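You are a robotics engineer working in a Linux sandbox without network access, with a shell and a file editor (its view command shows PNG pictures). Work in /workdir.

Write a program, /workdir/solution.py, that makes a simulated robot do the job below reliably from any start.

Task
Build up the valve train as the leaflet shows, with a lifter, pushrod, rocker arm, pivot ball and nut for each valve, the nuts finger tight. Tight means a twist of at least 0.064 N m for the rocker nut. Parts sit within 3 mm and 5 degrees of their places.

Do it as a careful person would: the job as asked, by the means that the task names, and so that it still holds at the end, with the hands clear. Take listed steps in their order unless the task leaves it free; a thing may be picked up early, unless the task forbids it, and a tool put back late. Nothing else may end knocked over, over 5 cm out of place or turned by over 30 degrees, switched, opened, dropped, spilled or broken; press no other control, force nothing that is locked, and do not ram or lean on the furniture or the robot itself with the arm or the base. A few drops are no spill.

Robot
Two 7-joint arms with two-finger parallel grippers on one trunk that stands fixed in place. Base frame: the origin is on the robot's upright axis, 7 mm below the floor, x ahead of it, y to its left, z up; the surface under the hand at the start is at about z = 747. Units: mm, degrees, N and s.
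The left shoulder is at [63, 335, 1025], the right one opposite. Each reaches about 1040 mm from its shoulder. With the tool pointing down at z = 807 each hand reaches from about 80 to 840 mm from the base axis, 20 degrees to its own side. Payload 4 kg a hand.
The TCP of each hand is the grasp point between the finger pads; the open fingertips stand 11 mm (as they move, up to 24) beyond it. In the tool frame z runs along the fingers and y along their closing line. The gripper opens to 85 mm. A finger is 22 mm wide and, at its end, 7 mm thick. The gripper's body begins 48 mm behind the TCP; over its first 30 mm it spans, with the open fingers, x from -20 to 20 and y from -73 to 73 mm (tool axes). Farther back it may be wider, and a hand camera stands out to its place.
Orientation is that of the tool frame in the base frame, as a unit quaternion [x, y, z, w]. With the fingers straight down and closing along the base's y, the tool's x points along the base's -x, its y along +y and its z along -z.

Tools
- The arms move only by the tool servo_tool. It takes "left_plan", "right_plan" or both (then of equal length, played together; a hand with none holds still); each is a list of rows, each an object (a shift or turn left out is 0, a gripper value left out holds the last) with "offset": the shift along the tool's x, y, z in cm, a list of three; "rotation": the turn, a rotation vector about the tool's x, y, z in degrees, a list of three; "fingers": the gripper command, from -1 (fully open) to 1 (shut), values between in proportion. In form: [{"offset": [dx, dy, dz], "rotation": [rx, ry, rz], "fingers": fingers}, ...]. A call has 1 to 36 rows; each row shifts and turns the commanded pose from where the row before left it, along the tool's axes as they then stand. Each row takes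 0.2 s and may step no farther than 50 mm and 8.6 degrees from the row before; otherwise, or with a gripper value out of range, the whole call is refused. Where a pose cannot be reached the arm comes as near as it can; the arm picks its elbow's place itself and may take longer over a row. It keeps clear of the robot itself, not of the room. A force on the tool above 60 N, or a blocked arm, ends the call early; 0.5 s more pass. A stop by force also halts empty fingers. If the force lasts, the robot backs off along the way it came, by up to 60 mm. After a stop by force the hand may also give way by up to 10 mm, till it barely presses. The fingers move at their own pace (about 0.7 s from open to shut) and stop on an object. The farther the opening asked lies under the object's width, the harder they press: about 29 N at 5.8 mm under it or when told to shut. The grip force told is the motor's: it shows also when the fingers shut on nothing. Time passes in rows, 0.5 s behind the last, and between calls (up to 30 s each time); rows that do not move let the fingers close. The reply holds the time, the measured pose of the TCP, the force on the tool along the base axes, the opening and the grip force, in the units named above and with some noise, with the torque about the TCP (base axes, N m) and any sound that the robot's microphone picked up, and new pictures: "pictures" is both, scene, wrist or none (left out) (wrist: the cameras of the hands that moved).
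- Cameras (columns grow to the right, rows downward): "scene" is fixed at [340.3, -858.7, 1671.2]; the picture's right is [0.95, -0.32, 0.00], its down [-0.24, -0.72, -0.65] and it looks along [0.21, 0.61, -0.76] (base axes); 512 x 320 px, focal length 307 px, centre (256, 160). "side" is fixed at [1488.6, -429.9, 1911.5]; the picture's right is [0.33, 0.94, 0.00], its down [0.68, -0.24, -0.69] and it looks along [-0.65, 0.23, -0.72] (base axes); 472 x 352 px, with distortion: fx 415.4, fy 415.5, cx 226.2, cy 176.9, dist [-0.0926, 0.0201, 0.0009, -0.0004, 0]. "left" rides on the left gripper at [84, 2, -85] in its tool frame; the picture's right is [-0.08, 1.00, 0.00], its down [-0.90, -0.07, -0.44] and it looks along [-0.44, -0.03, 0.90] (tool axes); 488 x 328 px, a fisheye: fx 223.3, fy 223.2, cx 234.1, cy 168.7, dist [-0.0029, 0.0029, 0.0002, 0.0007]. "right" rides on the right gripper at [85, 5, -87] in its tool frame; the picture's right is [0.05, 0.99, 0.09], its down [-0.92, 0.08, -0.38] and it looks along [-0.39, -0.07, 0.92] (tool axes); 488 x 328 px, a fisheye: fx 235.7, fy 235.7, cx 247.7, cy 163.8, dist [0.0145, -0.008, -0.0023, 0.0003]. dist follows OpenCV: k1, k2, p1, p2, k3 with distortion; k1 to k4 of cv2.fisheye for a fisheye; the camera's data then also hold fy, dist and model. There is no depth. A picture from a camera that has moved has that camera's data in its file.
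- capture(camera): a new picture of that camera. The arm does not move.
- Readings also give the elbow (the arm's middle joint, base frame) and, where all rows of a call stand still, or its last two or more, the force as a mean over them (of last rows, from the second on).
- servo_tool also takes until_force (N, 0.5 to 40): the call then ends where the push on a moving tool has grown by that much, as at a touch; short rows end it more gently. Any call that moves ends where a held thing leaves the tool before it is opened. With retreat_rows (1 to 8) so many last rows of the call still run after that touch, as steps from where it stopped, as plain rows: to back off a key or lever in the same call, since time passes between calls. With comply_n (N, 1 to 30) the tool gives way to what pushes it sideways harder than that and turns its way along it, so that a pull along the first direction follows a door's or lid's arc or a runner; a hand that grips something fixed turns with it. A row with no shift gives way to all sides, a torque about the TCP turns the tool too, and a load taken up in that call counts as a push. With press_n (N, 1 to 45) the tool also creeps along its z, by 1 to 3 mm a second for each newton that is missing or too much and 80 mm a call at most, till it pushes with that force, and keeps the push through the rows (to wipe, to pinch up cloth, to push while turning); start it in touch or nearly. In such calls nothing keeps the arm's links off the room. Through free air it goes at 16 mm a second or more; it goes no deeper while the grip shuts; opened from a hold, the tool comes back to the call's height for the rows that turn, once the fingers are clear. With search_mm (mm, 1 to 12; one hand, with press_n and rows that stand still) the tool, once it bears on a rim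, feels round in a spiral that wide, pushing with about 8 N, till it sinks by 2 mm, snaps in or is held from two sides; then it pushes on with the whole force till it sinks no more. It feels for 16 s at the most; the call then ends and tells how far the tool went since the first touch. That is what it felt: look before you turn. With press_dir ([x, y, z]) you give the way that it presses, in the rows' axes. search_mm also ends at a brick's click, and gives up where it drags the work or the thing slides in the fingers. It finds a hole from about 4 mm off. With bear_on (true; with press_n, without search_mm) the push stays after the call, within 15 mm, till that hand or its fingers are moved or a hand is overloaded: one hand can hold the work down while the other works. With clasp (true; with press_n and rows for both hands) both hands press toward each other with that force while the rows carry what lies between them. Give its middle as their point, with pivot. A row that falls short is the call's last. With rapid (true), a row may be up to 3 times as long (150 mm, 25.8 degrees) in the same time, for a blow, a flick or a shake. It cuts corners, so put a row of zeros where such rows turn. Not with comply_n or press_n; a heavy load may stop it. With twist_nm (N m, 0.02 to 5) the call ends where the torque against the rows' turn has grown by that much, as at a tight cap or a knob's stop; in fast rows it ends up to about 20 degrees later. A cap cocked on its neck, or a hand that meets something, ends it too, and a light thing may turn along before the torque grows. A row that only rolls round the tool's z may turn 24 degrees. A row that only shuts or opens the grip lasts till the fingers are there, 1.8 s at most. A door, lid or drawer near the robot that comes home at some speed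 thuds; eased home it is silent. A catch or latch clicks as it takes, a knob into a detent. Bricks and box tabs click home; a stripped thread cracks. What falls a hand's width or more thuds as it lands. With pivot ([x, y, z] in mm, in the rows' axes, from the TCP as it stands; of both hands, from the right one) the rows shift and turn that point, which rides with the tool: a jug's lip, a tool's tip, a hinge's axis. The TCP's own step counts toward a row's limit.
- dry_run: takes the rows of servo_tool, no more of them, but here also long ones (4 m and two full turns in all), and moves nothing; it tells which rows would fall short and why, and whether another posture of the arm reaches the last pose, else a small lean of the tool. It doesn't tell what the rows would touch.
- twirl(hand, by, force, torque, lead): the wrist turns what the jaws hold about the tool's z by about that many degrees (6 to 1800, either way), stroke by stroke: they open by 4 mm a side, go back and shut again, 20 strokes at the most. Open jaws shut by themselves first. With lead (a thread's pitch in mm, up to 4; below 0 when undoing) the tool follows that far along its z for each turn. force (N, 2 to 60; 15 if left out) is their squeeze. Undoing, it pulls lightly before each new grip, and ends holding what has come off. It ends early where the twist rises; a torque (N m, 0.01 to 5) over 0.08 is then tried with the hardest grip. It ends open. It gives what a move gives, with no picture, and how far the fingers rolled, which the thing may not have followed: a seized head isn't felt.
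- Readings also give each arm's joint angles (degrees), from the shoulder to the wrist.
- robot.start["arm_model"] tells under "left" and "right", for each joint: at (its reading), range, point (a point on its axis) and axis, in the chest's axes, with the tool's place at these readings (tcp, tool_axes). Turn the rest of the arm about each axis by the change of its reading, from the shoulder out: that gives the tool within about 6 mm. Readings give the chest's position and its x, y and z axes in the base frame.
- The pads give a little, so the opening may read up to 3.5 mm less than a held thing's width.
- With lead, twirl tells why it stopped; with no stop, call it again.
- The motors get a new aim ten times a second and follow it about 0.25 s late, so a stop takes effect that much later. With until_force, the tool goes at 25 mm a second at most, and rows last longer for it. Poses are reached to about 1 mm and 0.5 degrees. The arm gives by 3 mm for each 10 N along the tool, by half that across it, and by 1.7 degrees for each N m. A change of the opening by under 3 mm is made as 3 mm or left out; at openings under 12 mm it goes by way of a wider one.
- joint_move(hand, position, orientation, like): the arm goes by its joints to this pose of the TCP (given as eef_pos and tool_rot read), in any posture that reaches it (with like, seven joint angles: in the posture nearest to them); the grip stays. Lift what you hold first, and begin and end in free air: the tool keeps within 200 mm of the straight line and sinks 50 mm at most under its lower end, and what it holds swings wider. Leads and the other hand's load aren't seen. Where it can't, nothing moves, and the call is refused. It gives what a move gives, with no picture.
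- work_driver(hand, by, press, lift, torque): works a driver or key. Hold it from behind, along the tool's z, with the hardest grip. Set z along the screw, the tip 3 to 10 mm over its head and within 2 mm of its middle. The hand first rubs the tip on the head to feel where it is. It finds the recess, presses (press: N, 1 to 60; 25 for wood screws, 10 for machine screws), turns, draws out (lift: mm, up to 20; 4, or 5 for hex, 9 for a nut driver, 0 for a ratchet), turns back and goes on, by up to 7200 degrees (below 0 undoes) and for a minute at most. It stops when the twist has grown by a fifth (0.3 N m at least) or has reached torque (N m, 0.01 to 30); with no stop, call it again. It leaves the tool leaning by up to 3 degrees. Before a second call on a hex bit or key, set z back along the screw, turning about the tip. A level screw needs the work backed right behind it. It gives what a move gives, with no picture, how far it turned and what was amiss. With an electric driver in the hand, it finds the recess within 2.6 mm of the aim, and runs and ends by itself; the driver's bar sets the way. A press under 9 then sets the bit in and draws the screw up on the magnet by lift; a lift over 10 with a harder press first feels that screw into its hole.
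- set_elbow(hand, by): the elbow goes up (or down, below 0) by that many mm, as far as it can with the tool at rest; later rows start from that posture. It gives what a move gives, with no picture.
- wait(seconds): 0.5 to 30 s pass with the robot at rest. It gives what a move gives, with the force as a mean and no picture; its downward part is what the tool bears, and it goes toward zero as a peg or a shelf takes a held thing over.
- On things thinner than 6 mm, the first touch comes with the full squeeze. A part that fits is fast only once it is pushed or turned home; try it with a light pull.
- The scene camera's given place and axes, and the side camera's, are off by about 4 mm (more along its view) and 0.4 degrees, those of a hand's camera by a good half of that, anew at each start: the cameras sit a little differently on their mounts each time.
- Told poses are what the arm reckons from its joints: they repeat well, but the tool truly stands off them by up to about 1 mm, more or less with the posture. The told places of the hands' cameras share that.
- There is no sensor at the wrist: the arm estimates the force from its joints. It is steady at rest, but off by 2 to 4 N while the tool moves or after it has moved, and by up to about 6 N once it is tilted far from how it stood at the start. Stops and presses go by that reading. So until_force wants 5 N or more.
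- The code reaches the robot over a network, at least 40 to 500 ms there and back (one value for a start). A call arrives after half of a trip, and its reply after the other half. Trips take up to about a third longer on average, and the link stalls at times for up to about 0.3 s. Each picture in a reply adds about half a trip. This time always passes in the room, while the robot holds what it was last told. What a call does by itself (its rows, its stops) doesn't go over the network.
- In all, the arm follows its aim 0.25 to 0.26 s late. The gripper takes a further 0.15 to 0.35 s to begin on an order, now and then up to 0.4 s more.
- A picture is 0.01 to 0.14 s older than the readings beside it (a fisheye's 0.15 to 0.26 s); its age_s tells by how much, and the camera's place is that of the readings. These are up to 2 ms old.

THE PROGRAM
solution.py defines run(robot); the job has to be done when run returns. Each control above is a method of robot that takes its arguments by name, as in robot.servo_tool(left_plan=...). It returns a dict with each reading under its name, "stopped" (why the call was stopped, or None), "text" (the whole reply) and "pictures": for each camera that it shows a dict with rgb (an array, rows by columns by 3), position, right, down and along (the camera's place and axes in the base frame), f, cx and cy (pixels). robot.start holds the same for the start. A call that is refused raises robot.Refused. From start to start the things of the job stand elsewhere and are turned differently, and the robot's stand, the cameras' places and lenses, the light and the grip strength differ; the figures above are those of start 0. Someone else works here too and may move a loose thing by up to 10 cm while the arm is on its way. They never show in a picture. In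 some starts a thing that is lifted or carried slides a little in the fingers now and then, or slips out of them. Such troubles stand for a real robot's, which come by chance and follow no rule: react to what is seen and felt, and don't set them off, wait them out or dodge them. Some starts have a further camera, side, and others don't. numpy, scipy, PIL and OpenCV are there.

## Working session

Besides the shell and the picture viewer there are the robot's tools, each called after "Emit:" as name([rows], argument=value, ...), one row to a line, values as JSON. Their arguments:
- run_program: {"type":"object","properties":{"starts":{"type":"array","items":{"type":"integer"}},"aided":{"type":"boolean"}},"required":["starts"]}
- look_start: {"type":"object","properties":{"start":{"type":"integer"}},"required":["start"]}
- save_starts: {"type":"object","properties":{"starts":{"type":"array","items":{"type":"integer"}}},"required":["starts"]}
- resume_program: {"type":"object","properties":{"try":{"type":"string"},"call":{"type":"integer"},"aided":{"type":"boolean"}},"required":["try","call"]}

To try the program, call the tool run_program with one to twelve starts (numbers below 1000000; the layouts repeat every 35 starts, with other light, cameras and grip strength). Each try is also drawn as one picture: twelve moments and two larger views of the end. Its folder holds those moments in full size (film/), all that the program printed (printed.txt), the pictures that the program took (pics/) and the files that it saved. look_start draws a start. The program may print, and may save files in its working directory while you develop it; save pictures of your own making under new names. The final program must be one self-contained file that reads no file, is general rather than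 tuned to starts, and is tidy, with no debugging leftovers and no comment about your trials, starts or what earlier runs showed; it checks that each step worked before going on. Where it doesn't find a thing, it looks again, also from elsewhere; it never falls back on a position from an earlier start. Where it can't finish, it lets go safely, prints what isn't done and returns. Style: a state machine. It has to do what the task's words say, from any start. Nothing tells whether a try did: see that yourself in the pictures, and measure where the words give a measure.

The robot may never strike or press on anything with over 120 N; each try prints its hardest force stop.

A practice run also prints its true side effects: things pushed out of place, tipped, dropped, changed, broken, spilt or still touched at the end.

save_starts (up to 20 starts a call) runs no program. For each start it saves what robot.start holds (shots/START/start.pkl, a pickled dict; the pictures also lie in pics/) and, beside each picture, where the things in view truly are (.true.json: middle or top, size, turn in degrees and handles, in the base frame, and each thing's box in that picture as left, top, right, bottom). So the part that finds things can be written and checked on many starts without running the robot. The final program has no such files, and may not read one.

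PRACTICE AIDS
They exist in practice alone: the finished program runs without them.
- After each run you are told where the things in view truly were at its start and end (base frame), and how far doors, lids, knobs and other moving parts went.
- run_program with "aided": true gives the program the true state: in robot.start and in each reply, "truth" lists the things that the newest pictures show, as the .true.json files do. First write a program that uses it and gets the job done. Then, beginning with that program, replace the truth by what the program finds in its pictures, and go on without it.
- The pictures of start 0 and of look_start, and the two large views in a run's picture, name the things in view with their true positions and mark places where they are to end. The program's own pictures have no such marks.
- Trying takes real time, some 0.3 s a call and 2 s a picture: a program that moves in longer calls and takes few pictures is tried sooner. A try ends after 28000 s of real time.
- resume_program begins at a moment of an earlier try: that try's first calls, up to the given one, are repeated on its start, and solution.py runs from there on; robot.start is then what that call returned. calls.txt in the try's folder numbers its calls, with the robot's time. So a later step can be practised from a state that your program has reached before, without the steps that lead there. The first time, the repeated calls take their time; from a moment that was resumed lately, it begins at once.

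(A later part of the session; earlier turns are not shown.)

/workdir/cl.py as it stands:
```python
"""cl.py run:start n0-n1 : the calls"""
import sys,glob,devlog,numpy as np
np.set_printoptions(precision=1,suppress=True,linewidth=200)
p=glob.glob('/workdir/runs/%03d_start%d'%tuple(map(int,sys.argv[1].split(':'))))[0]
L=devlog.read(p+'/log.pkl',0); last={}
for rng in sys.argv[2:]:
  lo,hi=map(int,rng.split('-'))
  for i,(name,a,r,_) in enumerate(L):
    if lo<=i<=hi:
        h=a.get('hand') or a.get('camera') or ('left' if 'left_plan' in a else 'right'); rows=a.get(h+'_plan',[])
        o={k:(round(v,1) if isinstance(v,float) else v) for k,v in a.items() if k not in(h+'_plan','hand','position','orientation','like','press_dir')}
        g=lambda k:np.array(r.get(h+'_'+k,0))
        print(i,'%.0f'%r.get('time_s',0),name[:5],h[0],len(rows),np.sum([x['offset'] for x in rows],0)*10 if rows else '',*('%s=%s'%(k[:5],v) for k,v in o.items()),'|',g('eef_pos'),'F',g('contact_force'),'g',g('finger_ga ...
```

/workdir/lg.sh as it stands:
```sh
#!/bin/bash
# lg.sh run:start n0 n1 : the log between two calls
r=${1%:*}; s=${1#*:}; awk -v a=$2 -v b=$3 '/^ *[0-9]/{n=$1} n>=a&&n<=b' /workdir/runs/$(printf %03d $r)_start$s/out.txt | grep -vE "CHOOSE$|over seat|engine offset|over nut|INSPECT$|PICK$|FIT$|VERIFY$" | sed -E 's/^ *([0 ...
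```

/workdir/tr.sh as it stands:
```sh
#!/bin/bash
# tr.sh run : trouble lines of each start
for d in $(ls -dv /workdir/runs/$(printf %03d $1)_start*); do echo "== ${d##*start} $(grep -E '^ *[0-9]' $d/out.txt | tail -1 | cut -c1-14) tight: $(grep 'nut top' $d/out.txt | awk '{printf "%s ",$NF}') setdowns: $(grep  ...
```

Emit:
resume_program(try="031_start72", call=600, aided=true)

```text
start 72: the program ran to its end; ended at 1319 s after 31 calls; force stops 0; side effects: none; picture: runs/035_start72/film.png
truly, at the start (base frame, mm): hydraulic lifter middle [467.0, 201.0, 764.0], turned -45.0 degrees; pushrod middle [568.0, 254.0, 806.0], turned -101.0 degrees; pressed rocker arm middle [627.0, 37.0, 747.0], turned -86.0 degrees; pivot ball middle [616.0, -234.0, 739.0], turned -58.0 degrees; hydraulic lifter middle [387.0, 320.0, 755.0], turned -12.0 degrees; pushrod middle [559.0, 208.0, 806.0], turned -101.0 degrees; pressed rocker arm middle [632.0, -547.0, 740.0], turned -176.0 degrees; pivot ball middle [538.0, -323.0, 746.0], turned -133.0 degrees; hydraulic lifter middle [634.0, 195.0, 755.0], turned -101.0 degrees; pushrod middle [550.0, 161.0, 806.0], turned -101.0 degrees; pressed rocker arm middle [737.0, -93.0, 740.0], turned -168.0 degrees; pivot ball middle [845.0, -345.0, 736.0], turned -40.0 degrees; hydraulic lifter middle [426.0, -26.0, 755.0], turned -48.0 degrees; pushrod middle [541.0, 115.0, 806.0], turned -101.0 degrees; pressed rocker arm middle [675.0, -409.0, 749.0], turned 1.0 degrees; pivot ball middle [804.0, -448.0, 736.0], turned -138.0 degrees
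truly, at the end (base frame, mm): hydraulic lifter middle [545.0, -115.0, 781.0], turned 47.0 degrees; pushrod middle [558.0, -11.0, 861.0], turned 122.0 degrees; pressed rocker arm middle [602.0, -9.0, 926.0], turned -88.0 degrees; pivot ball middle [597.0, -10.0, 925.0], turned -165.0 degrees; hydraulic lifter middle [547.0, -164.0, 781.0], turned -109.0 degrees; pushrod middle [560.0, -60.0, 861.0], turned 76.0 degrees; pressed rocker arm middle [609.0, -162.0, 926.0], turned -88.0 degrees; pivot ball middle [599.0, -58.0, 925.0], turned 92.0 degrees; hydraulic lifter middle [543.0, -61.0, 781.0], turned 28.0 degrees; pushrod middle [562.0, -114.0, 861.0], turned -107.0 degrees; pressed rocker arm middle [605.0, -59.0, 926.0], turned -88.0 degrees; pivot ball middle [601.0, -113.0, 925.0], turned -80.0 degrees; hydraulic lifter middle [541.0, -12.0, 781.0], turned 158.0 degrees; pushrod middle [564.0, -163.0, 861.0], turned -109.0 degrees; pressed rocker arm middle [607.0, -112.0, 926.0], turned -87.0 degrees; pivot ball middle [604.0, -162.0, 925.0], turned 85.0 degrees
```

```bash
cd /workdir && cut -c1-170 runs/035_start72/out.txt
```

```text
start [596.2  -9.2 975.9] F [-0.6  0.4  1.6] gap 16.7 [(array([598., -10., 955.]), 25)]
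stopped in row 3 (right hand): it sank and bears again, or is held from two sides; the commanded pose is now the measured one
searched [593.4  -8.6 968.9] F [-1.5 -0.4  1.1] gap 16.7 [(array([595.,  -9., 948.]), 25)]
 605 1271   1      side True [-0.2  0.2 -0.2]
 608 1276   1      side True [-0.1 -0.2 -0.4]
True
guided [593.4  -8.6 968.9] F [-0.4  0.9  1.8] gap 16.7 [(array([595.,  -9., 948.]), 25)]
 613 1282   1      seated 0.06 [0.3 0.3 0.2] [-0.   0.   0.2]
 616 1288   1      seated 0.08 [ 0.6 -0.6  0.2] [ 0.   0.  -0.2]
 619 1294   1      seated 0.14 [-0.2  0.2 -0.2] [ 0.  -0.   0.3]
VERIFY: the pivot ball does not show in its place
State.TAP
verified [ 596.7    6.5 1036. ] F [-1.2 -0.3  0. ] gap 27.9 [(array([596.,  -9., 948.]), 21)]
 620 1296   1      lean 0 right
 625 1307   1      tapped [-0.   0.2 -0.6] [-2. -2.  7.]
 630 1317   1      seated 0.71 [ 0.  -0.1  0. ] [0.  0.  0.1]
State.CHOOSE
tapped [ 578.2  -86.6 1004.1] F [-0.9  1.5  0.5] gap 42.8 [(array([597., -10., 925.]), 1)]
```

Emit:
run_program(starts=[83,84,85,86,87,88,89,90,91,92,107,117], aided=true)

```text
start 83: the program ran to its end; ended at 2861 s after 1005 calls; force stops 0; side effects: none; picture: runs/036_start83/film.png
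truly, at the start (base frame, mm): hydraulic lifter middle [616.0, 350.0, 773.0], turned -47.0 degrees; pushrod middle [724.0, 387.0, 820.0], turned -89.0 degrees; pressed rocker arm middle [892.0, -217.0, 746.0], turned 12.0 degrees; pivot ball middle [544.0, -90.0, 743.0], turned 7.0 degrees; hydraulic lifter middle [780.0, 325.0, 763.0], turned -1.0 degrees; pushrod middle [725.0, 335.0, 820.0], turned -89.0 degrees; pressed rocker arm middle [613.0, -244.0, 757.0], turned -172.0 degrees; pivot ball middle [500.0, -24.0, 743.0], turned 89.0 degrees; hydraulic lifter middle [565.0, -17.0, 763.0], turned -89.0 degrees; pushrod middle [725.0, 283.0, 820.0], turned -89.0 degrees; pressed rocker arm middle [645.0, -429.0, 746.0], turned 131.0 degrees; pivot ball middle [689.0, -350.0, 753.0], turned -147.0 degrees; hydraulic lifter middle [522.0, 68.0, 763.0], turned -24.0 degrees; pushrod middle [726.0, 230.0, 820.0], turned -89.0 degrees; pressed rocker arm middle [702.0, -205.0, 757.0], turned 1.0 degrees; pivot ball middle [769.0, -405.0, 746.0], turned -115.0 degrees
truly, at the end (base frame, mm): hydraulic lifter middle [623.0, -97.0, 792.0], turned 57.0 degrees; pushrod middle [643.0, 17.0, 881.0], turned -50.0 degrees; pressed rocker arm middle [694.0, 17.0, 953.0], turned -91.0 degrees; pivot ball middle [686.0, -98.0, 952.0], turned -136.0 degrees; hydraulic lifter middle [624.0, -43.0, 792.0], turned -64.0 degrees; pushrod middle [644.0, 72.0, 881.0], turned -50.0 degrees; pressed rocker arm middle [692.0, -44.0, 953.0], turned -90.0 degrees; pivot ball middle [687.0, 17.0, 952.0], turned 133.0 degrees; hydraulic lifter middle [625.0, 72.0, 792.0], turned -87.0 degrees; pushrod middle [643.0, -43.0, 881.0], turned -56.0 degrees; pressed rocker arm middle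 [692.0, -99.0, 953.0], turned -91.0 degrees; pivot ball middle [686.0, -43.0, 952.0], turned 150.0 degrees; hydraulic lifter middle [624.0, 18.0, 792.0], turned -133.0 degrees; pushrod middle [642.0, -97.0, 881.0], turned -20.0 degrees; pressed rocker arm middle [694.0, 72.0, 953.0], turned -91.0 degrees; pivot ball middle [688.0, 71.0, 952.0], turned -38.0 degrees

start 84: the program ran to its end; ended at 2745 s after 1007 calls; force stops 0; side effects: none; picture: runs/036_start84/film.png
truly, at the start (base frame, mm): hydraulic lifter middle [489.0, 112.0, 766.0], turned -3.0 degrees; pushrod middle [709.0, 246.0, 826.0], turned -105.0 degrees; pressed rocker arm middle [487.0, -260.0, 749.0], turned -60.0 degrees; pivot ball middle [664.0, -248.0, 754.0], turned -48.0 degrees; hydraulic lifter middle [463.0, -128.0, 766.0], turned 145.0 degrees; pushrod middle [695.0, 194.0, 826.0], turned -105.0 degrees; pressed rocker arm middle [489.0, -439.0, 750.0], turned 125.0 degrees; hydraulic lifter middle [435.0, 84.0, 766.0], turned 140.0 degrees; pushrod middle [682.0, 142.0, 826.0], turned -105.0 degrees; pressed rocker arm middle [536.0, -565.0, 749.0], turned -125.0 degrees; pivot ball middle [592.0, -325.0, 756.0], turned 26.0 degrees; hydraulic lifter middle [609.0, 21.0, 775.0], turned 111.0 degrees; pushrod middle [668.0, 90.0, 826.0], turned -105.0 degrees; pressed rocker arm middle [872.0, -323.0, 749.0], turned 179.0 degrees; pivot ball middle [686.0, -604.0, 745.0], turned -17.0 degrees; rocker nut middle [790.0, -463.0, 748.0], turned -1.0 degrees
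truly, at the end (base frame, mm): hydraulic lifter middle [575.0, -38.0, 796.0], turned 105.0 degrees; pushrod middle [595.0, -36.0, 888.0], turned -130.0 degrees; pressed rocker arm middle [659.0, -148.0, 963.0], turned -84.0 degrees; hydraulic lifter middle [582.0, -93.0, 796.0], turned 161.0 degrees; pushrod middle [601.0, -92.0, 889.0], turned -104.0 degrees; pressed rocker arm middle [665.0, -204.0, 962.0], turned -84.0 degrees; hydraulic lifter middle [589.0, -156.0, 796.0], turned 0.0 degrees; pushrod middle [608.0, -153.0, 888.0], turned -102.0 degrees; pressed rocker arm middle [652.0, -86.0, 963.0], turned -84.0 degrees; hydraulic lifter middle [595.0, -211.0, 796.0], turned 167.0 degrees; pushrod middle [614.0, -210.0, 888.0], turned -117.0 degrees; pressed rocker arm middle [646.0, -31.0, 963.0], turned -84.0 degrees; pivot ball middle [659.0, -205.0, 962.0], turned 4.0 degrees; rocker nut middle [640.0, -31.0, 982.0], turned 135.0 degrees; rocker nut middle [646.0, -86.0, 982.0], turned 175.0 degrees; rocker nut middle [659.0, -204.0, 982.0], turned 131.0 degrees

start 85: the program ran to its end; ended at 2300 s after 786 calls; force stops 0; side effects: none; picture: runs/036_start85/film.png
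truly, at the start (base frame, mm): hydraulic lifter middle [576.0, 263.0, 761.0], turned -90.0 degrees; pushrod middle [535.0, 362.0, 813.0], turned -104.0 degrees; pressed rocker arm middle [623.0, 144.0, 746.0], turned -82.0 degrees; hydraulic lifter middle [595.0, 196.0, 761.0], turned -80.0 degrees; pushrod middle [523.0, 316.0, 813.0], turned -104.0 degrees; pressed rocker arm middle [306.0, -58.0, 746.0], turned -148.0 degrees; pivot ball middle [331.0, -154.0, 742.0], turned 42.0 degrees; hydraulic lifter middle [551.0, 490.0, 761.0], turned -166.0 degrees; pushrod middle [512.0, 270.0, 813.0], turned -104.0 degrees; pressed rocker arm middle [600.0, -425.0, 746.0], turned -167.0 degrees; pivot ball middle [372.0, -61.0, 742.0], turned -55.0 degrees; hydraulic lifter middle [329.0, 154.0, 761.0], turned -94.0 degrees; pushrod middle [500.0, 224.0, 813.0], turned -104.0 degrees; pressed rocker arm middle [309.0, -256.0, 746.0], turned 23.0 degrees; pivot ball middle [481.0, -191.0, 752.0], turned -146.0 degrees; rocker nut middle [382.0, 34.0, 745.0], turned -109.0 degrees
truly, at the end (base frame, mm): hydraulic lifter middle [452.0, 2.0, 787.0], turned 149.0 degrees; pushrod middle [467.0, -47.0, 868.0], turned 82.0 degrees; pressed rocker arm middle [515.0, -1.0, 934.0], turned -93.0 degrees; pivot ball middle [512.0, 55.0, 933.0], turned -119.0 degrees; hydraulic lifter middle [455.0, 58.0, 787.0], turned 76.0 degrees; pushrod middle [469.0, 2.0, 868.0], turned 84.0 degrees; pressed rocker arm middle [518.0, 54.0, 934.0], turned -92.0 degrees; pivot ball middle [510.0, 0.0, 933.0], turned 151.0 degrees; hydraulic lifter middle [450.0, -47.0, 787.0], turned 4.0 degrees; pushrod middle [472.0, 56.0, 868.0], turned 87.0 degrees; pressed rocker arm middle [520.0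, 104.0, 934.0], turned -93.0 degrees; pivot ball middle [514.0, 104.0, 933.0], turned -22.0 degrees; hydraulic lifter middle [457.0, 107.0, 787.0], turned 112.0 degrees; pushrod middle [474.0, 106.0, 868.0], turned -130.0 degrees; pressed rocker arm middle [513.0, -50.0, 934.0], turned -93.0 degrees; pivot ball middle [507.0, -50.0, 933.0], turned -26.0 degrees

start 86: the program ran to its end; ended at 2697 s after 874 calls; force stops 0; side effects: none; picture: runs/036_start86/film.png
truly, at the start (base frame, mm): hydraulic lifter middle [412.0, 224.0, 771.0], turned -109.0 degrees; pushrod middle [559.0, 146.0, 827.0], turned -81.0 degrees; pressed rocker arm middle [517.0, -419.0, 765.0], turned -119.0 degrees; pivot ball middle [446.0, -580.0, 761.0], turned 33.0 degrees; hydraulic lifter middle [304.0, -111.0, 771.0], turned 157.0 degrees; pushrod middle [567.0, 95.0, 827.0], turned -81.0 degrees; pressed rocker arm middle [327.0, -344.0, 754.0], turned -89.0 degrees; pivot ball middle [404.0, -226.0, 759.0], turned -49.0 degrees; hydraulic lifter middle [393.0, 91.0, 771.0], turned 31.0 degrees; pushrod middle [575.0, 44.0, 827.0], turned -81.0 degrees; pressed rocker arm middle [341.0, -686.0, 754.0], turned -75.0 degrees; pivot ball middle [344.0, -454.0, 751.0], turned -35.0 degrees; hydraulic lifter middle [646.0, -235.0, 771.0], turned 98.0 degrees; pushrod middle [590.0, -13.0, 827.0], turned -141.0 degrees; pressed rocker arm middle [584.0, -604.0, 765.0], turned 39.0 degrees; pivot ball middle [455.0, -360.0, 759.0], turned -180.0 degrees
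truly, at the end (base frame, mm): hydraulic lifter middle [440.0, -184.0, 800.0], turned -107.0 degrees; pushrod middle [461.0, -131.0, 887.0], turned -98.0 degrees; pressed rocker arm middle [507.0, -187.0, 958.0], turned -92.0 degrees; pivot ball middle [496.0, -300.0, 957.0], turned 11.0 degrees; hydraulic lifter middle [437.0, -243.0, 800.0], turned -82.0 degrees; pushrod middle [458.0, -185.0, 887.0], turned -93.0 degrees; pressed rocker arm middle [510.0, -134.0, 958.0], turned -94.0 degrees; pivot ball middle [504.0, -133.0, 957.0], turned -64.0 degrees; hydraulic lifter middle [435.0, -297.0, 800.0], turned 116.0 degrees; pushrod middle [456.0, -244.0, 887.0], turned -92.0 degrees; pressed rocker arm middle [503.0, -301.0, 958.0], turned -93.0 degrees; pivot ball middle [499.0, -247.0, 957.0], turned -30.0 degrees; hydraulic lifter middle [442.0, -130.0, 800.0], turned -138.0 degrees; pushrod middle [453.0, -298.0, 887.0], turned -126.0 degrees; pressed rocker arm middle [505.0, -247.0, 958.0], turned -93.0 degrees; pivot ball middle [502.0, -186.0, 957.0], turned -127.0 degrees

start 87: the program ran to its end; ended at 2467 s after 835 calls; force stops 0; side effects: none; picture: runs/036_start87/film.png
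truly, at the start (base frame, mm): hydraulic lifter middle [316.0, 3.0, 761.0], turned 59.0 degrees; pushrod middle [445.0, 296.0, 819.0], turned -91.0 degrees; pressed rocker arm middle [495.0, -194.0, 752.0], turned 88.0 degrees; pivot ball middle [320.0, -53.0, 740.0], turned -141.0 degrees; hydraulic lifter middle [472.0, 281.0, 771.0], turned -126.0 degrees; pushrod middle [444.0, 243.0, 819.0], turned -91.0 degrees; pressed rocker arm middle [278.0, -232.0, 743.0], turned -168.0 degrees; pivot ball middle [476.0, -400.0, 750.0], turned -29.0 degrees; hydraulic lifter middle [519.0, 231.0, 761.0], turned 173.0 degrees; pushrod middle [443.0, 189.0, 819.0], turned -91.0 degrees; pressed rocker arm middle [290.0, -123.0, 743.0], turned -40.0 degrees; pivot ball middle [623.0, -85.0, 740.0], turned -38.0 degrees; hydraulic lifter middle [327.0, 311.0, 771.0], turned -159.0 degrees; pushrod middle [441.0, 136.0, 819.0], turned -91.0 degrees; pressed rocker arm middle [473.0, -510.0, 743.0], turned 141.0 degrees; pivot ball middle [318.0, -368.0, 743.0], turned 135.0 degrees
truly, at the end (base frame, mm): hydraulic lifter middle [422.0, 35.0, 790.0], turned -47.0 degrees; pushrod middle [437.0, -138.0, 881.0], turned 102.0 degrees; pressed rocker arm middle [492.0, -22.0, 954.0], turned -84.0 degrees; pivot ball middle [485.0, -22.0, 954.0], turned -66.0 degrees; hydraulic lifter middle [419.0, -83.0, 790.0], turned 54.0 degrees; pushrod middle [438.0, -83.0, 881.0], turned 139.0 degrees; pressed rocker arm middle [486.0, -140.0, 954.0], turned -91.0 degrees; pivot ball middle [482.0, -140.0, 954.0], turned 57.0 degrees; hydraulic lifter middle [421.0, -21.0, 790.0], turned -60.0 degrees; pushrod middle [440.0, -22.0, 881.0], turned 106.0 degrees; pressed rocker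 arm middle [490.0, -85.0, 954.0], turned -91.0 degrees; pivot ball middle [482.0, -84.0, 954.0], turned -37.0 degrees; hydraulic lifter middle [418.0, -138.0, 790.0], turned 88.0 degrees; pushrod middle [441.0, 34.0, 881.0], turned 104.0 degrees; pressed rocker arm middle [491.0, 33.0, 954.0], turned -90.0 degrees; pivot ball middle [486.0, 33.0, 954.0], turned -42.0 degrees

start 88: the program ran to its end; ended at 2693 s after 983 calls; force stops 0; side effects: none; picture: runs/036_start88/film.png
truly, at the start (base frame, mm): hydraulic lifter middle [476.0, 177.0, 773.0], turned 152.0 degrees; pushrod middle [550.0, 375.0, 831.0], turned -103.0 degrees; pressed rocker arm middle [418.0, -345.0, 766.0], turned 45.0 degrees; pivot ball middle [486.0, 127.0, 760.0], turned 150.0 degrees; hydraulic lifter middle [316.0, 315.0, 773.0], turned 92.0 degrees; pushrod middle [538.0, 324.0, 831.0], turned -103.0 degrees; pressed rocker arm middle [475.0, -248.0, 766.0], turned -127.0 degrees; pivot ball middle [401.0, 47.0, 756.0], turned 88.0 degrees; hydraulic lifter middle [520.0, 396.0, 783.0], turned 88.0 degrees; pushrod middle [525.0, 272.0, 831.0], turned -103.0 degrees; pressed rocker arm middle [543.0, -177.0, 766.0], turned 33.0 degrees; pivot ball middle [600.0, -274.0, 762.0], turned 15.0 degrees; hydraulic lifter middle [546.0, 173.0, 773.0], turned 82.0 degrees; pushrod middle [513.0, 221.0, 831.0], turned -103.0 degrees; pressed rocker arm middle [629.0, -326.0, 766.0], turned -82.0 degrees; pivot ball middle [660.0, -460.0, 752.0], turned 24.0 degrees
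truly, at the end (base frame, mm): hydraulic lifter middle [453.0, 17.0, 802.0], turned 129.0 degrees; pushrod middle [477.0, -43.0, 892.0], turned 97.0 degrees; pressed rocker arm middle [521.0, 23.0, 965.0], turned -85.0 degrees; pivot ball middle [516.0, 23.0, 965.0], turned -107.0 degrees; hydraulic lifter middle [458.0, -44.0, 802.0], turned -141.0 degrees; pushrod middle [482.0, -98.0, 893.0], turned 95.0 degrees; pressed rocker arm middle [527.0, -38.0, 965.0], turned -85.0 degrees; pivot ball middle [512.0, 77.0, 965.0], turned -113.0 degrees; hydraulic lifter middle [463.0, -99.0, 802.0], turned 172.0 degrees; pushrod middle [472.0, 19.0, 893.0], turned 102.0 degrees; pressed rocker arm middle [518.0, 78.0, 965.0], turned -85.0 degrees; pivot ball middle [522.0, -39.0, 965.0], turned 68.0 degrees; hydraulic lifter middle [448.0, 72.0, 802.0], turned -111.0 degrees; pushrod middle [467.0, 73.0, 893.0], turned 100.0 degrees; pressed rocker arm middle [534.0, -93.0, 965.0], turned -85.0 degrees; pivot ball middle [526.0, -93.0, 965.0], turned -81.0 degrees

start 89: the program ran to its end; ended at 2635 s after 824 calls; force stops 0; side effects: none; picture: runs/036_start89/film.png
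truly, at the start (base frame, mm): hydraulic lifter middle [397.0, 119.0, 771.0], turned 53.0 degrees; pushrod middle [572.0, 470.0, 822.0], turned -84.0 degrees; pressed rocker arm middle [541.0, -355.0, 756.0], turned 68.0 degrees; pivot ball middle [324.0, 69.0, 753.0], turned 73.0 degrees; hydraulic lifter middle [384.0, 308.0, 771.0], turned 134.0 degrees; pushrod middle [577.0, 424.0, 822.0], turned -84.0 degrees; pressed rocker arm middle [322.0, -290.0, 756.0], turned -120.0 degrees; pivot ball middle [372.0, 72.0, 753.0], turned -90.0 degrees; hydraulic lifter middle [699.0, 95.0, 771.0], turned -19.0 degrees; pushrod middle [582.0, 378.0, 822.0], turned -84.0 degrees; pressed rocker arm middle [493.0, -144.0, 766.0], turned 38.0 degrees; pivot ball middle [515.0, -63.0, 753.0], turned -175.0 degrees; hydraulic lifter middle [405.0, 414.0, 771.0], turned 56.0 degrees; pushrod middle [587.0, 331.0, 822.0], turned -84.0 degrees; pressed rocker arm middle [637.0, -240.0, 756.0], turned 121.0 degrees; pivot ball middle [559.0, -37.0, 760.0], turned -153.0 degrees
truly, at the end (base frame, mm): hydraulic lifter middle [487.0, 132.0, 797.0], turned 41.0 degrees; pushrod middle [494.0, 29.0, 877.0], turned 95.0 degrees; pressed rocker arm middle [542.0, 73.0, 941.0], turned -95.0 degrees; hydraulic lifter middle [482.0, 79.0, 797.0], turned 66.0 degrees; pushrod middle [499.0, 77.0, 877.0], turned 91.0 degrees; pressed rocker arm middle [538.0, 25.0, 941.0], turned -95.0 degrees; hydraulic lifter middle [491.0, 181.0, 797.0], turned -66.0 degrees; pushrod middle [504.0, 131.0, 877.0], turned -37.0 degrees; pressed rocker arm middle [554.0, 176.0, 941.0], turned -95.0 degrees; pivot ball middle [543.0, 128.0, 940.0], turned 81.0 degrees; hydraulic lifter middle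 [478.0, 31.0, 797.0], turned 130.0 degrees; pushrod middle [508.0, 179.0, 877.0], turned -104.0 degrees; pressed rocker arm middle [547.0, 127.0, 941.0], turned -96.0 degrees; pivot ball middle [547.0, 175.0, 940.0], turned 121.0 degrees; rocker nut middle [543.0, 127.0, 957.0], turned -119.0 degrees; rocker nut middle [538.0, 73.0, 957.0], turned 154.0 degrees

start 90: the program ran to its end; ended at 2814 s after 918 calls; force stops 0; side effects: none; picture: runs/036_start90/film.png
truly, at the start (base frame, mm): hydraulic lifter middle [378.0, 421.0, 773.0], turned -119.0 degrees; pushrod middle [476.0, 307.0, 826.0], turned -72.0 degrees; pressed rocker arm middle [314.0, -224.0, 758.0], turned -31.0 degrees; pivot ball middle [412.0, -258.0, 764.0], turned -153.0 degrees; hydraulic lifter middle [363.0, -27.0, 773.0], turned 47.0 degrees; pushrod middle [492.0, 260.0, 826.0], turned -72.0 degrees; pressed rocker arm middle [309.0, -495.0, 758.0], turned 139.0 degrees; pivot ball middle [293.0, -301.0, 754.0], turned -154.0 degrees; hydraulic lifter middle [484.0, 409.0, 773.0], turned -131.0 degrees; pushrod middle [507.0, 214.0, 826.0], turned -72.0 degrees; pressed rocker arm middle [658.0, -204.0, 758.0], turned 61.0 degrees; pivot ball middle [514.0, -200.0, 762.0], turned -45.0 degrees; hydraulic lifter middle [315.0, -151.0, 773.0], turned 65.0 degrees; pushrod middle [522.0, 168.0, 826.0], turned -72.0 degrees; pressed rocker arm middle [451.0, -504.0, 758.0], turned -66.0 degrees; pivot ball middle [528.0, -397.0, 764.0], turned -169.0 degrees
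truly, at the end (base frame, mm): hydraulic lifter middle [436.0, -138.0, 800.0], turned -23.0 degrees; pushrod middle [454.0, -139.0, 883.0], turned 99.0 degrees; pressed rocker arm middle [504.0, -93.0, 950.0], turned -95.0 degrees; pivot ball middle [504.0, -37.0, 949.0], turned 120.0 degrees; hydraulic lifter middle [450.0, 19.0, 800.0], turned 42.0 degrees; pushrod middle [463.0, -33.0, 883.0], turned -24.0 degrees; pressed rocker arm middle [510.0, -37.0, 950.0], turned -96.0 degrees; pivot ball middle [498.0, -93.0, 949.0], turned -144.0 degrees; hydraulic lifter middle [441.0, -88.0, 800.0], turned 28.0 degrees; pushrod middle [468.0, 18.0, 883.0], turned -80.0 degrees; pressed rocker arm middle [500.0, -144.0, 950.0], turned -95.0 degrees; hydraulic lifter middle [446.0, -31.0, 800.0], turned -50.0 degrees; pushrod middle [458.0, -89.0, 883.0], turned -93.0 degrees; pressed rocker arm middle [515.0, 14.0, 950.0], turned -95.0 degrees; pivot ball middle [495.0, -143.0, 949.0], turned -129.0 degrees; rocker nut middle [508.0, 14.0, 967.0], turned 82.0 degrees

start 91: the program ran to its end; ended at 2525 s after 863 calls; force stops 0; side effects: none; picture: runs/036_start91/film.png
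truly, at the start (base frame, mm): hydraulic lifter middle [495.0, -3.0, 780.0], turned -177.0 degrees; pushrod middle [396.0, 219.0, 827.0], turned -94.0 degrees; pressed rocker arm middle [299.0, -487.0, 765.0], turned 84.0 degrees; pivot ball middle [673.0, -442.0, 752.0], turned -176.0 degrees; hydraulic lifter middle [568.0, 165.0, 771.0], turned -131.0 degrees; pushrod middle [392.0, 168.0, 827.0], turned -94.0 degrees; pressed rocker arm middle [480.0, -301.0, 763.0], turned 124.0 degrees; pivot ball middle [398.0, -13.0, 760.0], turned -57.0 degrees; hydraulic lifter middle [629.0, -117.0, 771.0], turned -168.0 degrees; pushrod middle [389.0, 118.0, 827.0], turned -94.0 degrees; pressed rocker arm middle [477.0, -589.0, 755.0], turned -112.0 degrees; pivot ball middle [308.0, -163.0, 752.0], turned 127.0 degrees; hydraulic lifter middle [558.0, 105.0, 771.0], turned 4.0 degrees; pushrod middle [385.0, 68.0, 827.0], turned -94.0 degrees; pressed rocker arm middle [315.0, -562.0, 765.0], turned -28.0 degrees; pivot ball middle [333.0, -284.0, 752.0], turned -152.0 degrees
truly, at the end (base frame, mm): hydraulic lifter middle [414.0, -65.0, 800.0], turned -61.0 degrees; pushrod middle [429.0, -119.0, 886.0], turned 139.0 degrees; pressed rocker arm middle [480.0, -70.0, 955.0], turned -93.0 degrees; pivot ball middle [465.0, -232.0, 954.0], turned -166.0 degrees; hydraulic lifter middle [404.0, -229.0, 800.0], turned -29.0 degrees; pushrod middle [423.0, -230.0, 886.0], turned -92.0 degrees; pressed rocker arm middle [477.0, -122.0, 955.0], turned -94.0 degrees; pivot ball middle [475.0, -69.0, 954.0], turned -144.0 degrees; hydraulic lifter middle [408.0, -176.0, 800.0], turned -86.0 degrees; pushrod middle [432.0, -67.0, 886.0], turned 118.0 degrees; pressed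 rocker arm middle [472.0, -232.0, 955.0], turned -93.0 degrees; pivot ball middle [471.0, -121.0, 955.0], turned 64.0 degrees; hydraulic lifter middle [411.0, -118.0, 800.0], turned -12.0 degrees; pushrod middle [426.0, -177.0, 886.0], turned -101.0 degrees; pressed rocker arm middle [474.0, -180.0, 955.0], turned -94.0 degrees; pivot ball middle [468.0, -180.0, 955.0], turned 112.0 degrees

start 92: the program ran to its end; ended at 3036 s after 1053 calls; force stops 0; side effects: none; picture: runs/036_start92/film.png
truly, at the start (base frame, mm): hydraulic lifter middle [567.0, 39.0, 770.0], turned 121.0 degrees; pushrod middle [471.0, 180.0, 823.0], turned -93.0 degrees; pressed rocker arm middle [761.0, -533.0, 754.0], turned 153.0 degrees; pivot ball middle [435.0, -530.0, 751.0], turned 178.0 degrees; hydraulic lifter middle [612.0, 180.0, 770.0], turned 175.0 degrees; pushrod middle [468.0, 132.0, 823.0], turned -93.0 degrees; pressed rocker arm middle [812.0, -411.0, 754.0], turned -79.0 degrees; pivot ball middle [351.0, -205.0, 751.0], turned 128.0 degrees; hydraulic lifter middle [494.0, 250.0, 770.0], turned 12.0 degrees; pushrod middle [466.0, 84.0, 823.0], turned -93.0 degrees; pressed rocker arm middle [421.0, -196.0, 754.0], turned 10.0 degrees; pivot ball middle [516.0, -307.0, 759.0], turned 1.0 degrees; hydraulic lifter middle [640.0, 22.0, 770.0], turned 22.0 degrees; pushrod middle [464.0, 36.0, 823.0], turned -93.0 degrees; pressed rocker arm middle [578.0, -352.0, 764.0], turned -50.0 degrees; pivot ball middle [384.0, -376.0, 751.0], turned 167.0 degrees
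truly, at the end (base frame, mm): hydraulic lifter middle [505.0, -206.0, 797.0], turned -86.0 degrees; pushrod middle [525.0, -255.0, 879.0], turned 131.0 degrees; pressed rocker arm middle [572.0, -252.0, 944.0], turned -87.0 degrees; pivot ball middle [566.0, -253.0, 944.0], turned 160.0 degrees; hydraulic lifter middle [500.0, -101.0, 797.0], turned -108.0 degrees; pushrod middle [523.0, -205.0, 879.0], turned 99.0 degrees; pressed rocker arm middle [568.0, -202.0, 944.0], turned -87.0 degrees; pivot ball middle [557.0, -98.0, 944.0], turned 107.0 degrees; hydraulic lifter middle [502.0, -151.0, 797.0], turned 121.0 degrees; pushrod middle [520.0, -149.0, 879.0], turned -116.0 degrees; pressed rocker arm middle [564.0, -96.0, 944.0], turned -87.0 degrees; pivot ball middle [560.0, -147.0, 944.0], turned 89.0 degrees; hydraulic lifter middle [508.0, -256.0, 797.0], turned 97.0 degrees; pushrod middle [517.0, -100.0, 879.0], turned -94.0 degrees; pressed rocker arm middle [566.0, -147.0, 944.0], turned -88.0 degrees; pivot ball middle [563.0, -203.0, 944.0], turned 162.0 degrees

start 107: the program ran to its end; ended at 2837 s after 958 calls; force stops 0; side effects: none; picture: runs/036_start107/film.png
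truly, at the start (base frame, mm): hydraulic lifter middle [467.0, 201.0, 764.0], turned -45.0 degrees; pushrod middle [568.0, 254.0, 806.0], turned -101.0 degrees; pressed rocker arm middle [627.0, 37.0, 747.0], turned -86.0 degrees; pivot ball middle [616.0, -234.0, 739.0], turned -58.0 degrees; hydraulic lifter middle [387.0, 320.0, 755.0], turned -12.0 degrees; pushrod middle [559.0, 208.0, 806.0], turned -101.0 degrees; pressed rocker arm middle [632.0, -547.0, 740.0], turned -176.0 degrees; pivot ball middle [538.0, -323.0, 746.0], turned -133.0 degrees; hydraulic lifter middle [634.0, 195.0, 755.0], turned -101.0 degrees; pushrod middle [550.0, 161.0, 806.0], turned -101.0 degrees; pressed rocker arm middle [737.0, -93.0, 740.0], turned -168.0 degrees; hydraulic lifter middle [426.0, -26.0, 755.0], turned -48.0 degrees; pushrod middle [541.0, 115.0, 806.0], turned -101.0 degrees; pressed rocker arm middle [675.0, -409.0, 749.0], turned 1.0 degrees; pivot ball middle [804.0, -448.0, 736.0], turned -138.0 degrees; rocker nut middle [419.0, -356.0, 739.0], turned -47.0 degrees
truly, at the end (base frame, mm):

start 117: the program ran to its end; ended at 2586 s after 759 calls; force stops 0; side effects: none; picture: runs/036_start117/film.png
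truly, at the start (base frame, mm): hydraulic lifter middle [589.0, -219.0, 775.0], turned 10.0 degrees; pushrod middle [562.0, -26.0, 822.0], turned -100.0 degrees; pressed rocker arm middle [681.0, -428.0, 751.0], turned 177.0 degrees; pivot ball middle [391.0, -243.0, 748.0], turned -35.0 degrees; hydraulic lifter middle [480.0, 58.0, 767.0], turned -151.0 degrees; pushrod middle [553.0, -75.0, 822.0], turned -100.0 degrees; pressed rocker arm middle [712.0, -761.0, 751.0], turned -134.0 degrees; pivot ball middle [503.0, -584.0, 758.0], turned -162.0 degrees; hydraulic lifter middle [356.0, -126.0, 767.0], turned -56.0 degrees; pushrod middle [545.0, -124.0, 822.0], turned -100.0 degrees; pressed rocker arm middle [619.0, -599.0, 761.0], turned 96.0 degrees; pivot ball middle [419.0, -729.0, 758.0], turned -134.0 degrees; hydraulic lifter middle [630.0, -129.0, 767.0], turned 66.0 degrees; pushrod middle [536.0, -174.0, 822.0], turned -100.0 degrees; pressed rocker arm middle [384.0, -606.0, 752.0], turned 128.0 degrees; pivot ball middle [430.0, -631.0, 758.0], turned 55.0 degrees
truly, at the end (base frame, mm): hydraulic lifter middle [481.0, -446.0, 795.0], turned 174.0 degrees; pushrod middle [498.0, -336.0, 880.0], turned -66.0 degrees; pressed rocker arm middle [545.0, -283.0, 949.0], turned -90.0 degrees; pivot ball middle [540.0, -336.0, 948.0], turned -154.0 degrees; hydraulic lifter middle [480.0, -336.0, 795.0], turned 126.0 degrees; pushrod middle [497.0, -285.0, 880.0], turned 63.0 degrees; pressed rocker arm middle [547.0, -445.0, 949.0], turned -89.0 degrees; pivot ball middle [541.0, -394.0, 948.0], turned -68.0 degrees; hydraulic lifter middle [481.0, -395.0, 795.0], turned -166.0 degrees; pushrod middle [499.0, -394.0, 880.0], turned -61.0 degrees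; pressed rocker arm middle [546.0, -336.0, 949.0], turned -89.0 degrees; pivot ball middle [542.0, -446.0, 948.0], turned 159.0 degrees; hydraulic lifter middle [479.0, -284.0, 795.0], turned 142.0 degrees; pushrod middle [499.0, -446.0, 880.0], turned -72.0 degrees; pressed rocker arm middle [546.0, -393.0, 949.0], turned -89.0 degrees; pivot ball middle [539.0, -283.0, 948.0], turned 127.0 degrees
```

```bash
cd /workdir; python ok.py 036 | cut -c1-200; V=1 python yaw.py 036 | cut -c1-260 | tail -30; cat yaw.py
```

```text
83 worst 1.6 OK slips 305:[  0 158 383]
84 worst 1.7 OK slips 580:[  -1 -147  182]
85 worst 2.0 OK slips
86 worst 1.3 OK slips 284:[ 76 212 201]
87 worst 2.1 ['rocker arm0 @835 off 2.6 tilt 1'] slips 816:[-20  35 262]
88 worst 1.9 OK slips 185:[-69 213 182]
89 worst 1.8 OK slips
90 worst 1.8 ['rocker arm3 @918 off 2.6 tilt 1'] slips 232:[-66 142 242]
91 worst 1.8 OK slips
92 worst 1.7 OK slips 247:[-46 158 239] 423:[-74 360 189] 838:[ -83 -349   43]
107 worst 1.1 OK slips 166:[-151   79  125]
117 worst 1.1 OK slips
036_start83 477:-0.4 | 569:0.6 | 633:-0.4 | 658:-0.4
036_start84 366:-0.3 | 454:-0.3 | 484:-0.3 | 427:-0.3
036_start85 372:-0.3 | 404:-0.3 | 434:0.7 | 338:-0.3
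036_start86 436:-0.4 | 469:-0.4 | 494:-0.4 495:0.6 | 520:-0.4 651:-1.4
036_start87 370:0.4 | 447:0.4 | 422:0.4 815:7.4 | 338:0.4 602:1.4
036_start88 500:0.1 | 525:0.1 | 471:0.1 | 553:0.1
036_start89 373:-0.6 374:0.4 | 341:0.4 | 404:-0.6 | 437:0.4
036_start90 559:0.1 | 527:0.1 | 495:0.1 496:-0.9 | 464:0.1 841:-0.9 843:0.1
036_start91 328:0.4 | 357:0.4 358:-0.6 | 421:-0.6 | 389:-0.6 642:0.4
036_start92 609:-0.1 | 637:-0.1 | 662:-0.1 665:-1.1 | 691:-0.1
036_start107 465:-0.4 466:0.6 | 494:-0.4 | 522:-0.4 | 581:0.6
036_start117 348:0.4 | 376:0.4 | 404:-0.6 405:0.4 | 429:0.4 430:-0.6
"""yaw.py RUN.. : rocker yaw relative to the engine over time"""
from dv import *
for run in sys.argv[1:]:
  for d in sorted(glob.glob('/workdir/runs/%03d_start*'%int(run)),key=lambda p:int(p.split('start')[1])):
    try: L=devlog.read(d+'/log.pkl',0)
    except Exception as e: continue
    R=[r for r in records(d) if r['tag']=='state']
    if not R: continue
    E=R[-1]['engine']; out=[]
    ey=heading(E[:3,0])
    for v in range(4):
        c=on_valve(E,v,FITTINGS[ROCKER].seat)[:3,3]; seq=[]
        for i,e in enumerate(L):
            for t in e[2].get('truth',[]):
                if 'rocker' in t['name'] and 'nut' not in t['name'] and np.linalg.norm(t['centre']-c)<4:
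                    y=round((t['yaw']-ey+90+180)%360-180,1)
                    if not seq or abs(seq[-1][1]-y)>0.6: seq.append((i,y))
        out.append(seq)
    print(d.split('runs/')[1], ' | '.join(' '.join('%d:%.1f'%s for s in q[-3:]) if os.environ.get('V') else '%.1f'%q[-1][1] if q else '-' for q in out))
```

```bash
cd /workdir && ./tr.sh 036 130 | head -70
```

```text
== 59  895 2731 106  tight: -0.7 -0.7 -0.7 -0.9  setdowns: 2
== 60  812 2329  87  tight: 0.1 -0.1 -0.2 -1.4  setdowns: 1
   512 FIT: the pivot ball has turned in the fingers
   606 PICK: the fingers stand 0 mm apart on a part 18 mm wide
== 61  998 2861 199  tight: -0.5 -0.6 -0.6 -0.7  setdowns: 1
   202 PICK: the left hand fell short: stopped in row 5 (left hand): the held thing left the tool; the commanded pose is now the measured
   450 FIT: the right hand fell short: stopped in row 7 (right hand): the held thing left the tool; the commanded pose is now the measure
   678 INSPECT: no way to take the pivot ball
   746 FIT: no free way for the right hand
== 62 2117 5032 634  tight:  setdowns: 1
   227 FIT: the left hand fell short: stopped (left hand): the held thing left the tool; the commanded pose is now the measured one
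   491 PICK: the fingers stand 0 mm apart on a part 7 mm wide
   988 PICK: the pushrod is no longer where it was
   1019 FIT: the pushrod does not show in the fingers as it was taken
   1267 FIT: the right hand fell short: stopped (right hand): the held thing left the tool; the commanded pose is now the measured one
   ND  1 x pivot ball not put on 4 x nut not put on
== 63  765 2268  78  tight: -0.4 -0.5 -0.4 -0.3  setdowns: 0
== 64  782 2376  87  tight: -0.7 -1.0 -0.7 -0.5  setdowns: 1
== 65 1059 3083 162  tight: -0.6 -0.6 -0.5 -0.4  setdowns: 1
   102 FIT: the left hand fell short: stopped (left hand): the held thing left the tool; the commanded pose is now the measured one
   662 FIT: the right hand fell short: stopped (right hand): the held thing left the tool; the commanded pose is now the measured one
== 66  780 2286  78  tight: -0.8 -0.6 -0.4 -0.6  setdowns: 1
== 67 1177 3168 154  tight: -0.4 0.2 0.2 0.2  setdowns: 3
   326 FIT: the pushrod's foot missed the lifter's cup
   347 FIT: the pushrod's foot missed the lifter's cup
   368 FIT: the pushrod's foot missed the lifter's cup
   389 FIT: the pushrod's foot missed the lifter's cup
   423 FIT: the left hand fell short: stopped in row 6 (left hand): the held thing left the tool; the commanded pose is now the measured 
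   1065 FIT: the right hand fell short: stopped in row 5 (right hand): the held thing left the tool; the commanded pose is now the measure
== 68  770 2175 112  tight: -0.2 -0.3 -0.3 -0.2  setdowns: 1
   402 FIT: no free way for the right hand
   404 FIT: no free way for the right hand
   406 FIT: no free way for the right hand
   408 FIT: no free way for the right hand
== 69  842 2385 139  tight: -0.8 -0.5 -0.8 -0.6  setdowns: 1
   518 PICK: the pivot ball is no longer where it was
== 70  832 2252 107  tight: -0.9 7.1 -1.0 -0.6 -0.9  setdowns: 2
   357 PICK: the rocker arm is no longer where it was
   684 TIGHTEN: the nut is not down and tight
```

```bash
cd /workdir && ./tr.sh 36 110 | head -60; ./lg.sh 36:87 780 835 170; python cl.py 36:87 808-818 | cut -c1-220
```

```text
== 83 1001 2852 159  tight: -0.5 0.4 -1.3 -1.0  setdowns: 2
   301 FIT: the left hand fell short: stopped (left hand): the held thing left the tool; the commanded pose is now th
== 84 1003 2736 135  tight: -1.2 -0.8 -1.2 -0.9  setdowns: 4
   328 PICK: the rocker arm is no longer where it was
   339 PICK: the rocker arm is no longer where it was
   556 PICK: the pivot ball is no longer where it was
   579 FIT: the right hand fell short: stopped in row 6 (right hand): the held thing left the tool; the commanded pos
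== 85  782 2292 118  tight: -0.3 -1.5 -1.4 -0.3  setdowns: 0
== 86  870 2688 145  tight: -0.5 -0.2 -0.5 -0.3  setdowns: 0
   283 PICK: the right hand fell short: stopped in row 5 (right hand): the held thing left the tool; the commanded po
== 87  831 2458 107  tight: -0.2 -0.3 -0.6 -0.5  setdowns: 1
   521 PICK: the pivot ball is no longer where it was
   815 TIGHTEN: the right hand fell short: stopped in row 2 (right hand): the held thing left the tool; the commanded
== 88  979 2684 146  tight: -0.8 -1.1 -0.8 -1.0  setdowns: 2
   121 FIT: the lifter does not go down into its place
   183 FIT: the left hand fell short: stopped (left hand): the held thing left the tool; the commanded pose is now th
   643 FIT: the pivot ball has turned in the fingers
== 89  820 2626 112  tight: -0.3 -0.2 -0.2 -0.3  setdowns: 1
== 90  914 2804 111  tight: -0.7 -0.7 -0.7 -0.7  setdowns: 0
   228 FIT: the left hand fell short: stopped in row 3 (left hand): the held thing left the tool; the commanded pose 
   396 PICK: the fingers stand 0 mm apart on a part 8 mm wide
   778 FIT: the nut does not go down into its place
== 91  859 2517 126  tight: -1.0 -0.9 -1.1 -0.8  setdowns: 0
== 92 1049 3029 212  tight: -0.6 -0.6 -0.7 -0.6  setdowns: 1
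   242 FIT: the left hand fell short: stopped in row 3 (left hand): the held thing left the tool; the commanded pose 
   422 PICK: the right hand fell short: stopped in row 4 (right hand): the held thing left the tool; the commanded po
   549 PICK: the rocker arm is no longer where it was
   837 PICK: the right hand fell short: stopped in row 1 (right hand): the held thing left the tool; the commanded po
== 107  954 2828 136  tight: -0.9 -0.8 -0.8 -0.9  setdowns: 1
   164 FIT: the left hand fell short: stopped (left hand): the held thing left the tool; the commanded pose is now th
   730 FIT: the pivot ball does not go down into its place
   738 FIT: the pivot ball has turned in the fingers
== 117  757 2578 128  tight: -0.2 -0.3 -0.2 -0.2  setdowns: 0
780 hover [-0.6 0.2 0. ] 1.15
785 touch -0.1 -0.5 False
787 gap 19.5 of 19.8 [-0.4 0. 2.2]
795 in hand [-1.2 0. ] 1.25 0.62
797 lowered [-0.7 -0.1 3.2] [ 1.7 -0.3 5.6]
802 seated 0.81 [-0.6 0.1 -0.4] [-0.1 -0.2 -0.1]
802 TIGHTEN
802 lean 0 right
813 twirl 720.0 [-0.7 -0.1 -3.3] [ 46. 32. -18. 73. 11. 77. 74.] None
814 twirl 720.0 [-0.1 -0.6 -6.9] [ 41. 31. -11. 74. 7. 75. 77.] None
815 twirl 340.0 [-19.8 4.5 -16.8] [ 72. 44. -72. 78. 44. 88. 5.] the grip shut on nothing
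TIGHTEN: the right hand fell short: stopped in row 2 (right hand): the held thing left the tool; the commanded pose is now the measured one
816 trouble 
816 RECOVER
817 TIGHTEN
817 lean 0 right
826 twirl 483.0 [-0.6 0.2 -1.8] [ 46. 31. -17. 73. 9. 76. 42.] the twist at the wrist rose to the torque asked for
830 nut top -0.5
831 FINISH
Done: every part is in its place, and every nut is down and finger tight
808 2210 servo r 3 [-0.1 -0.6 39.7] | [ 484.8  -22.8 1026.3] F [ 0.3 -0.7  1. ] g 30.4 
809 2211 servo r 2 [0 0 0] pictu=wrist | [ 484.6  -22.8 1026.8] F [ 0.9 -0.6  1.2] g 30.4 
810 2212 servo r 2 [-0.2  0.5  2.4] | [ 485.8  -22.5 1024. ] F [ 1.3 -1.1  1.7] g 30.4 
811 2214 servo r 5 [ 0.5 -0.6 19.6] until=8 | [ 484.8  -22.8 1004.6] F [ 0.  -0.6  1.4] g 30.4 
812 2215 servo r 2 [-0.   0.3  0.2] | [ 484.8  -22.8 1005.1] F [-0.2 -0.9  1.6] g 30.4 
813 2265 twirl r 0  by=720 lead=1.6 torqu=0.1 | [ 484.4  -22.7 1001.1] F [-0.7 -1.8  1. ] g 26.1 
814 2325 twirl r 0  by=720 lead=1.6 torqu=0.1 | [485.  -23.2 997.5] F [-0.4 -1.6  1.1] g 26.1 
815 2389 twirl r 0  by=720 lead=1.6 torqu=0.1 | [465.3 -18.1 987.6] F [ 0.4 -1.   0.6] g 0.0 the grip shut on nothing
816 2390 servo r 5 [ 18.9   2.8 -37.4] | [465.7 -18.2 995.5] F [-0.5 -0.1  1.5] g 0.0 stopped in row 2 (right hand): the held thing left
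817 2392 servo r 3 [ -1.2  -0.8 -30. ] | [ 465.6  -18.  1025.8] F [ 0.2 -0.8  0.3] g 0.0 
818 2393 servo r 2 [0 0 0] | [ 465.5  -18.  1025.8] F [ 0.  -1.   0.2] g 32.0 
```

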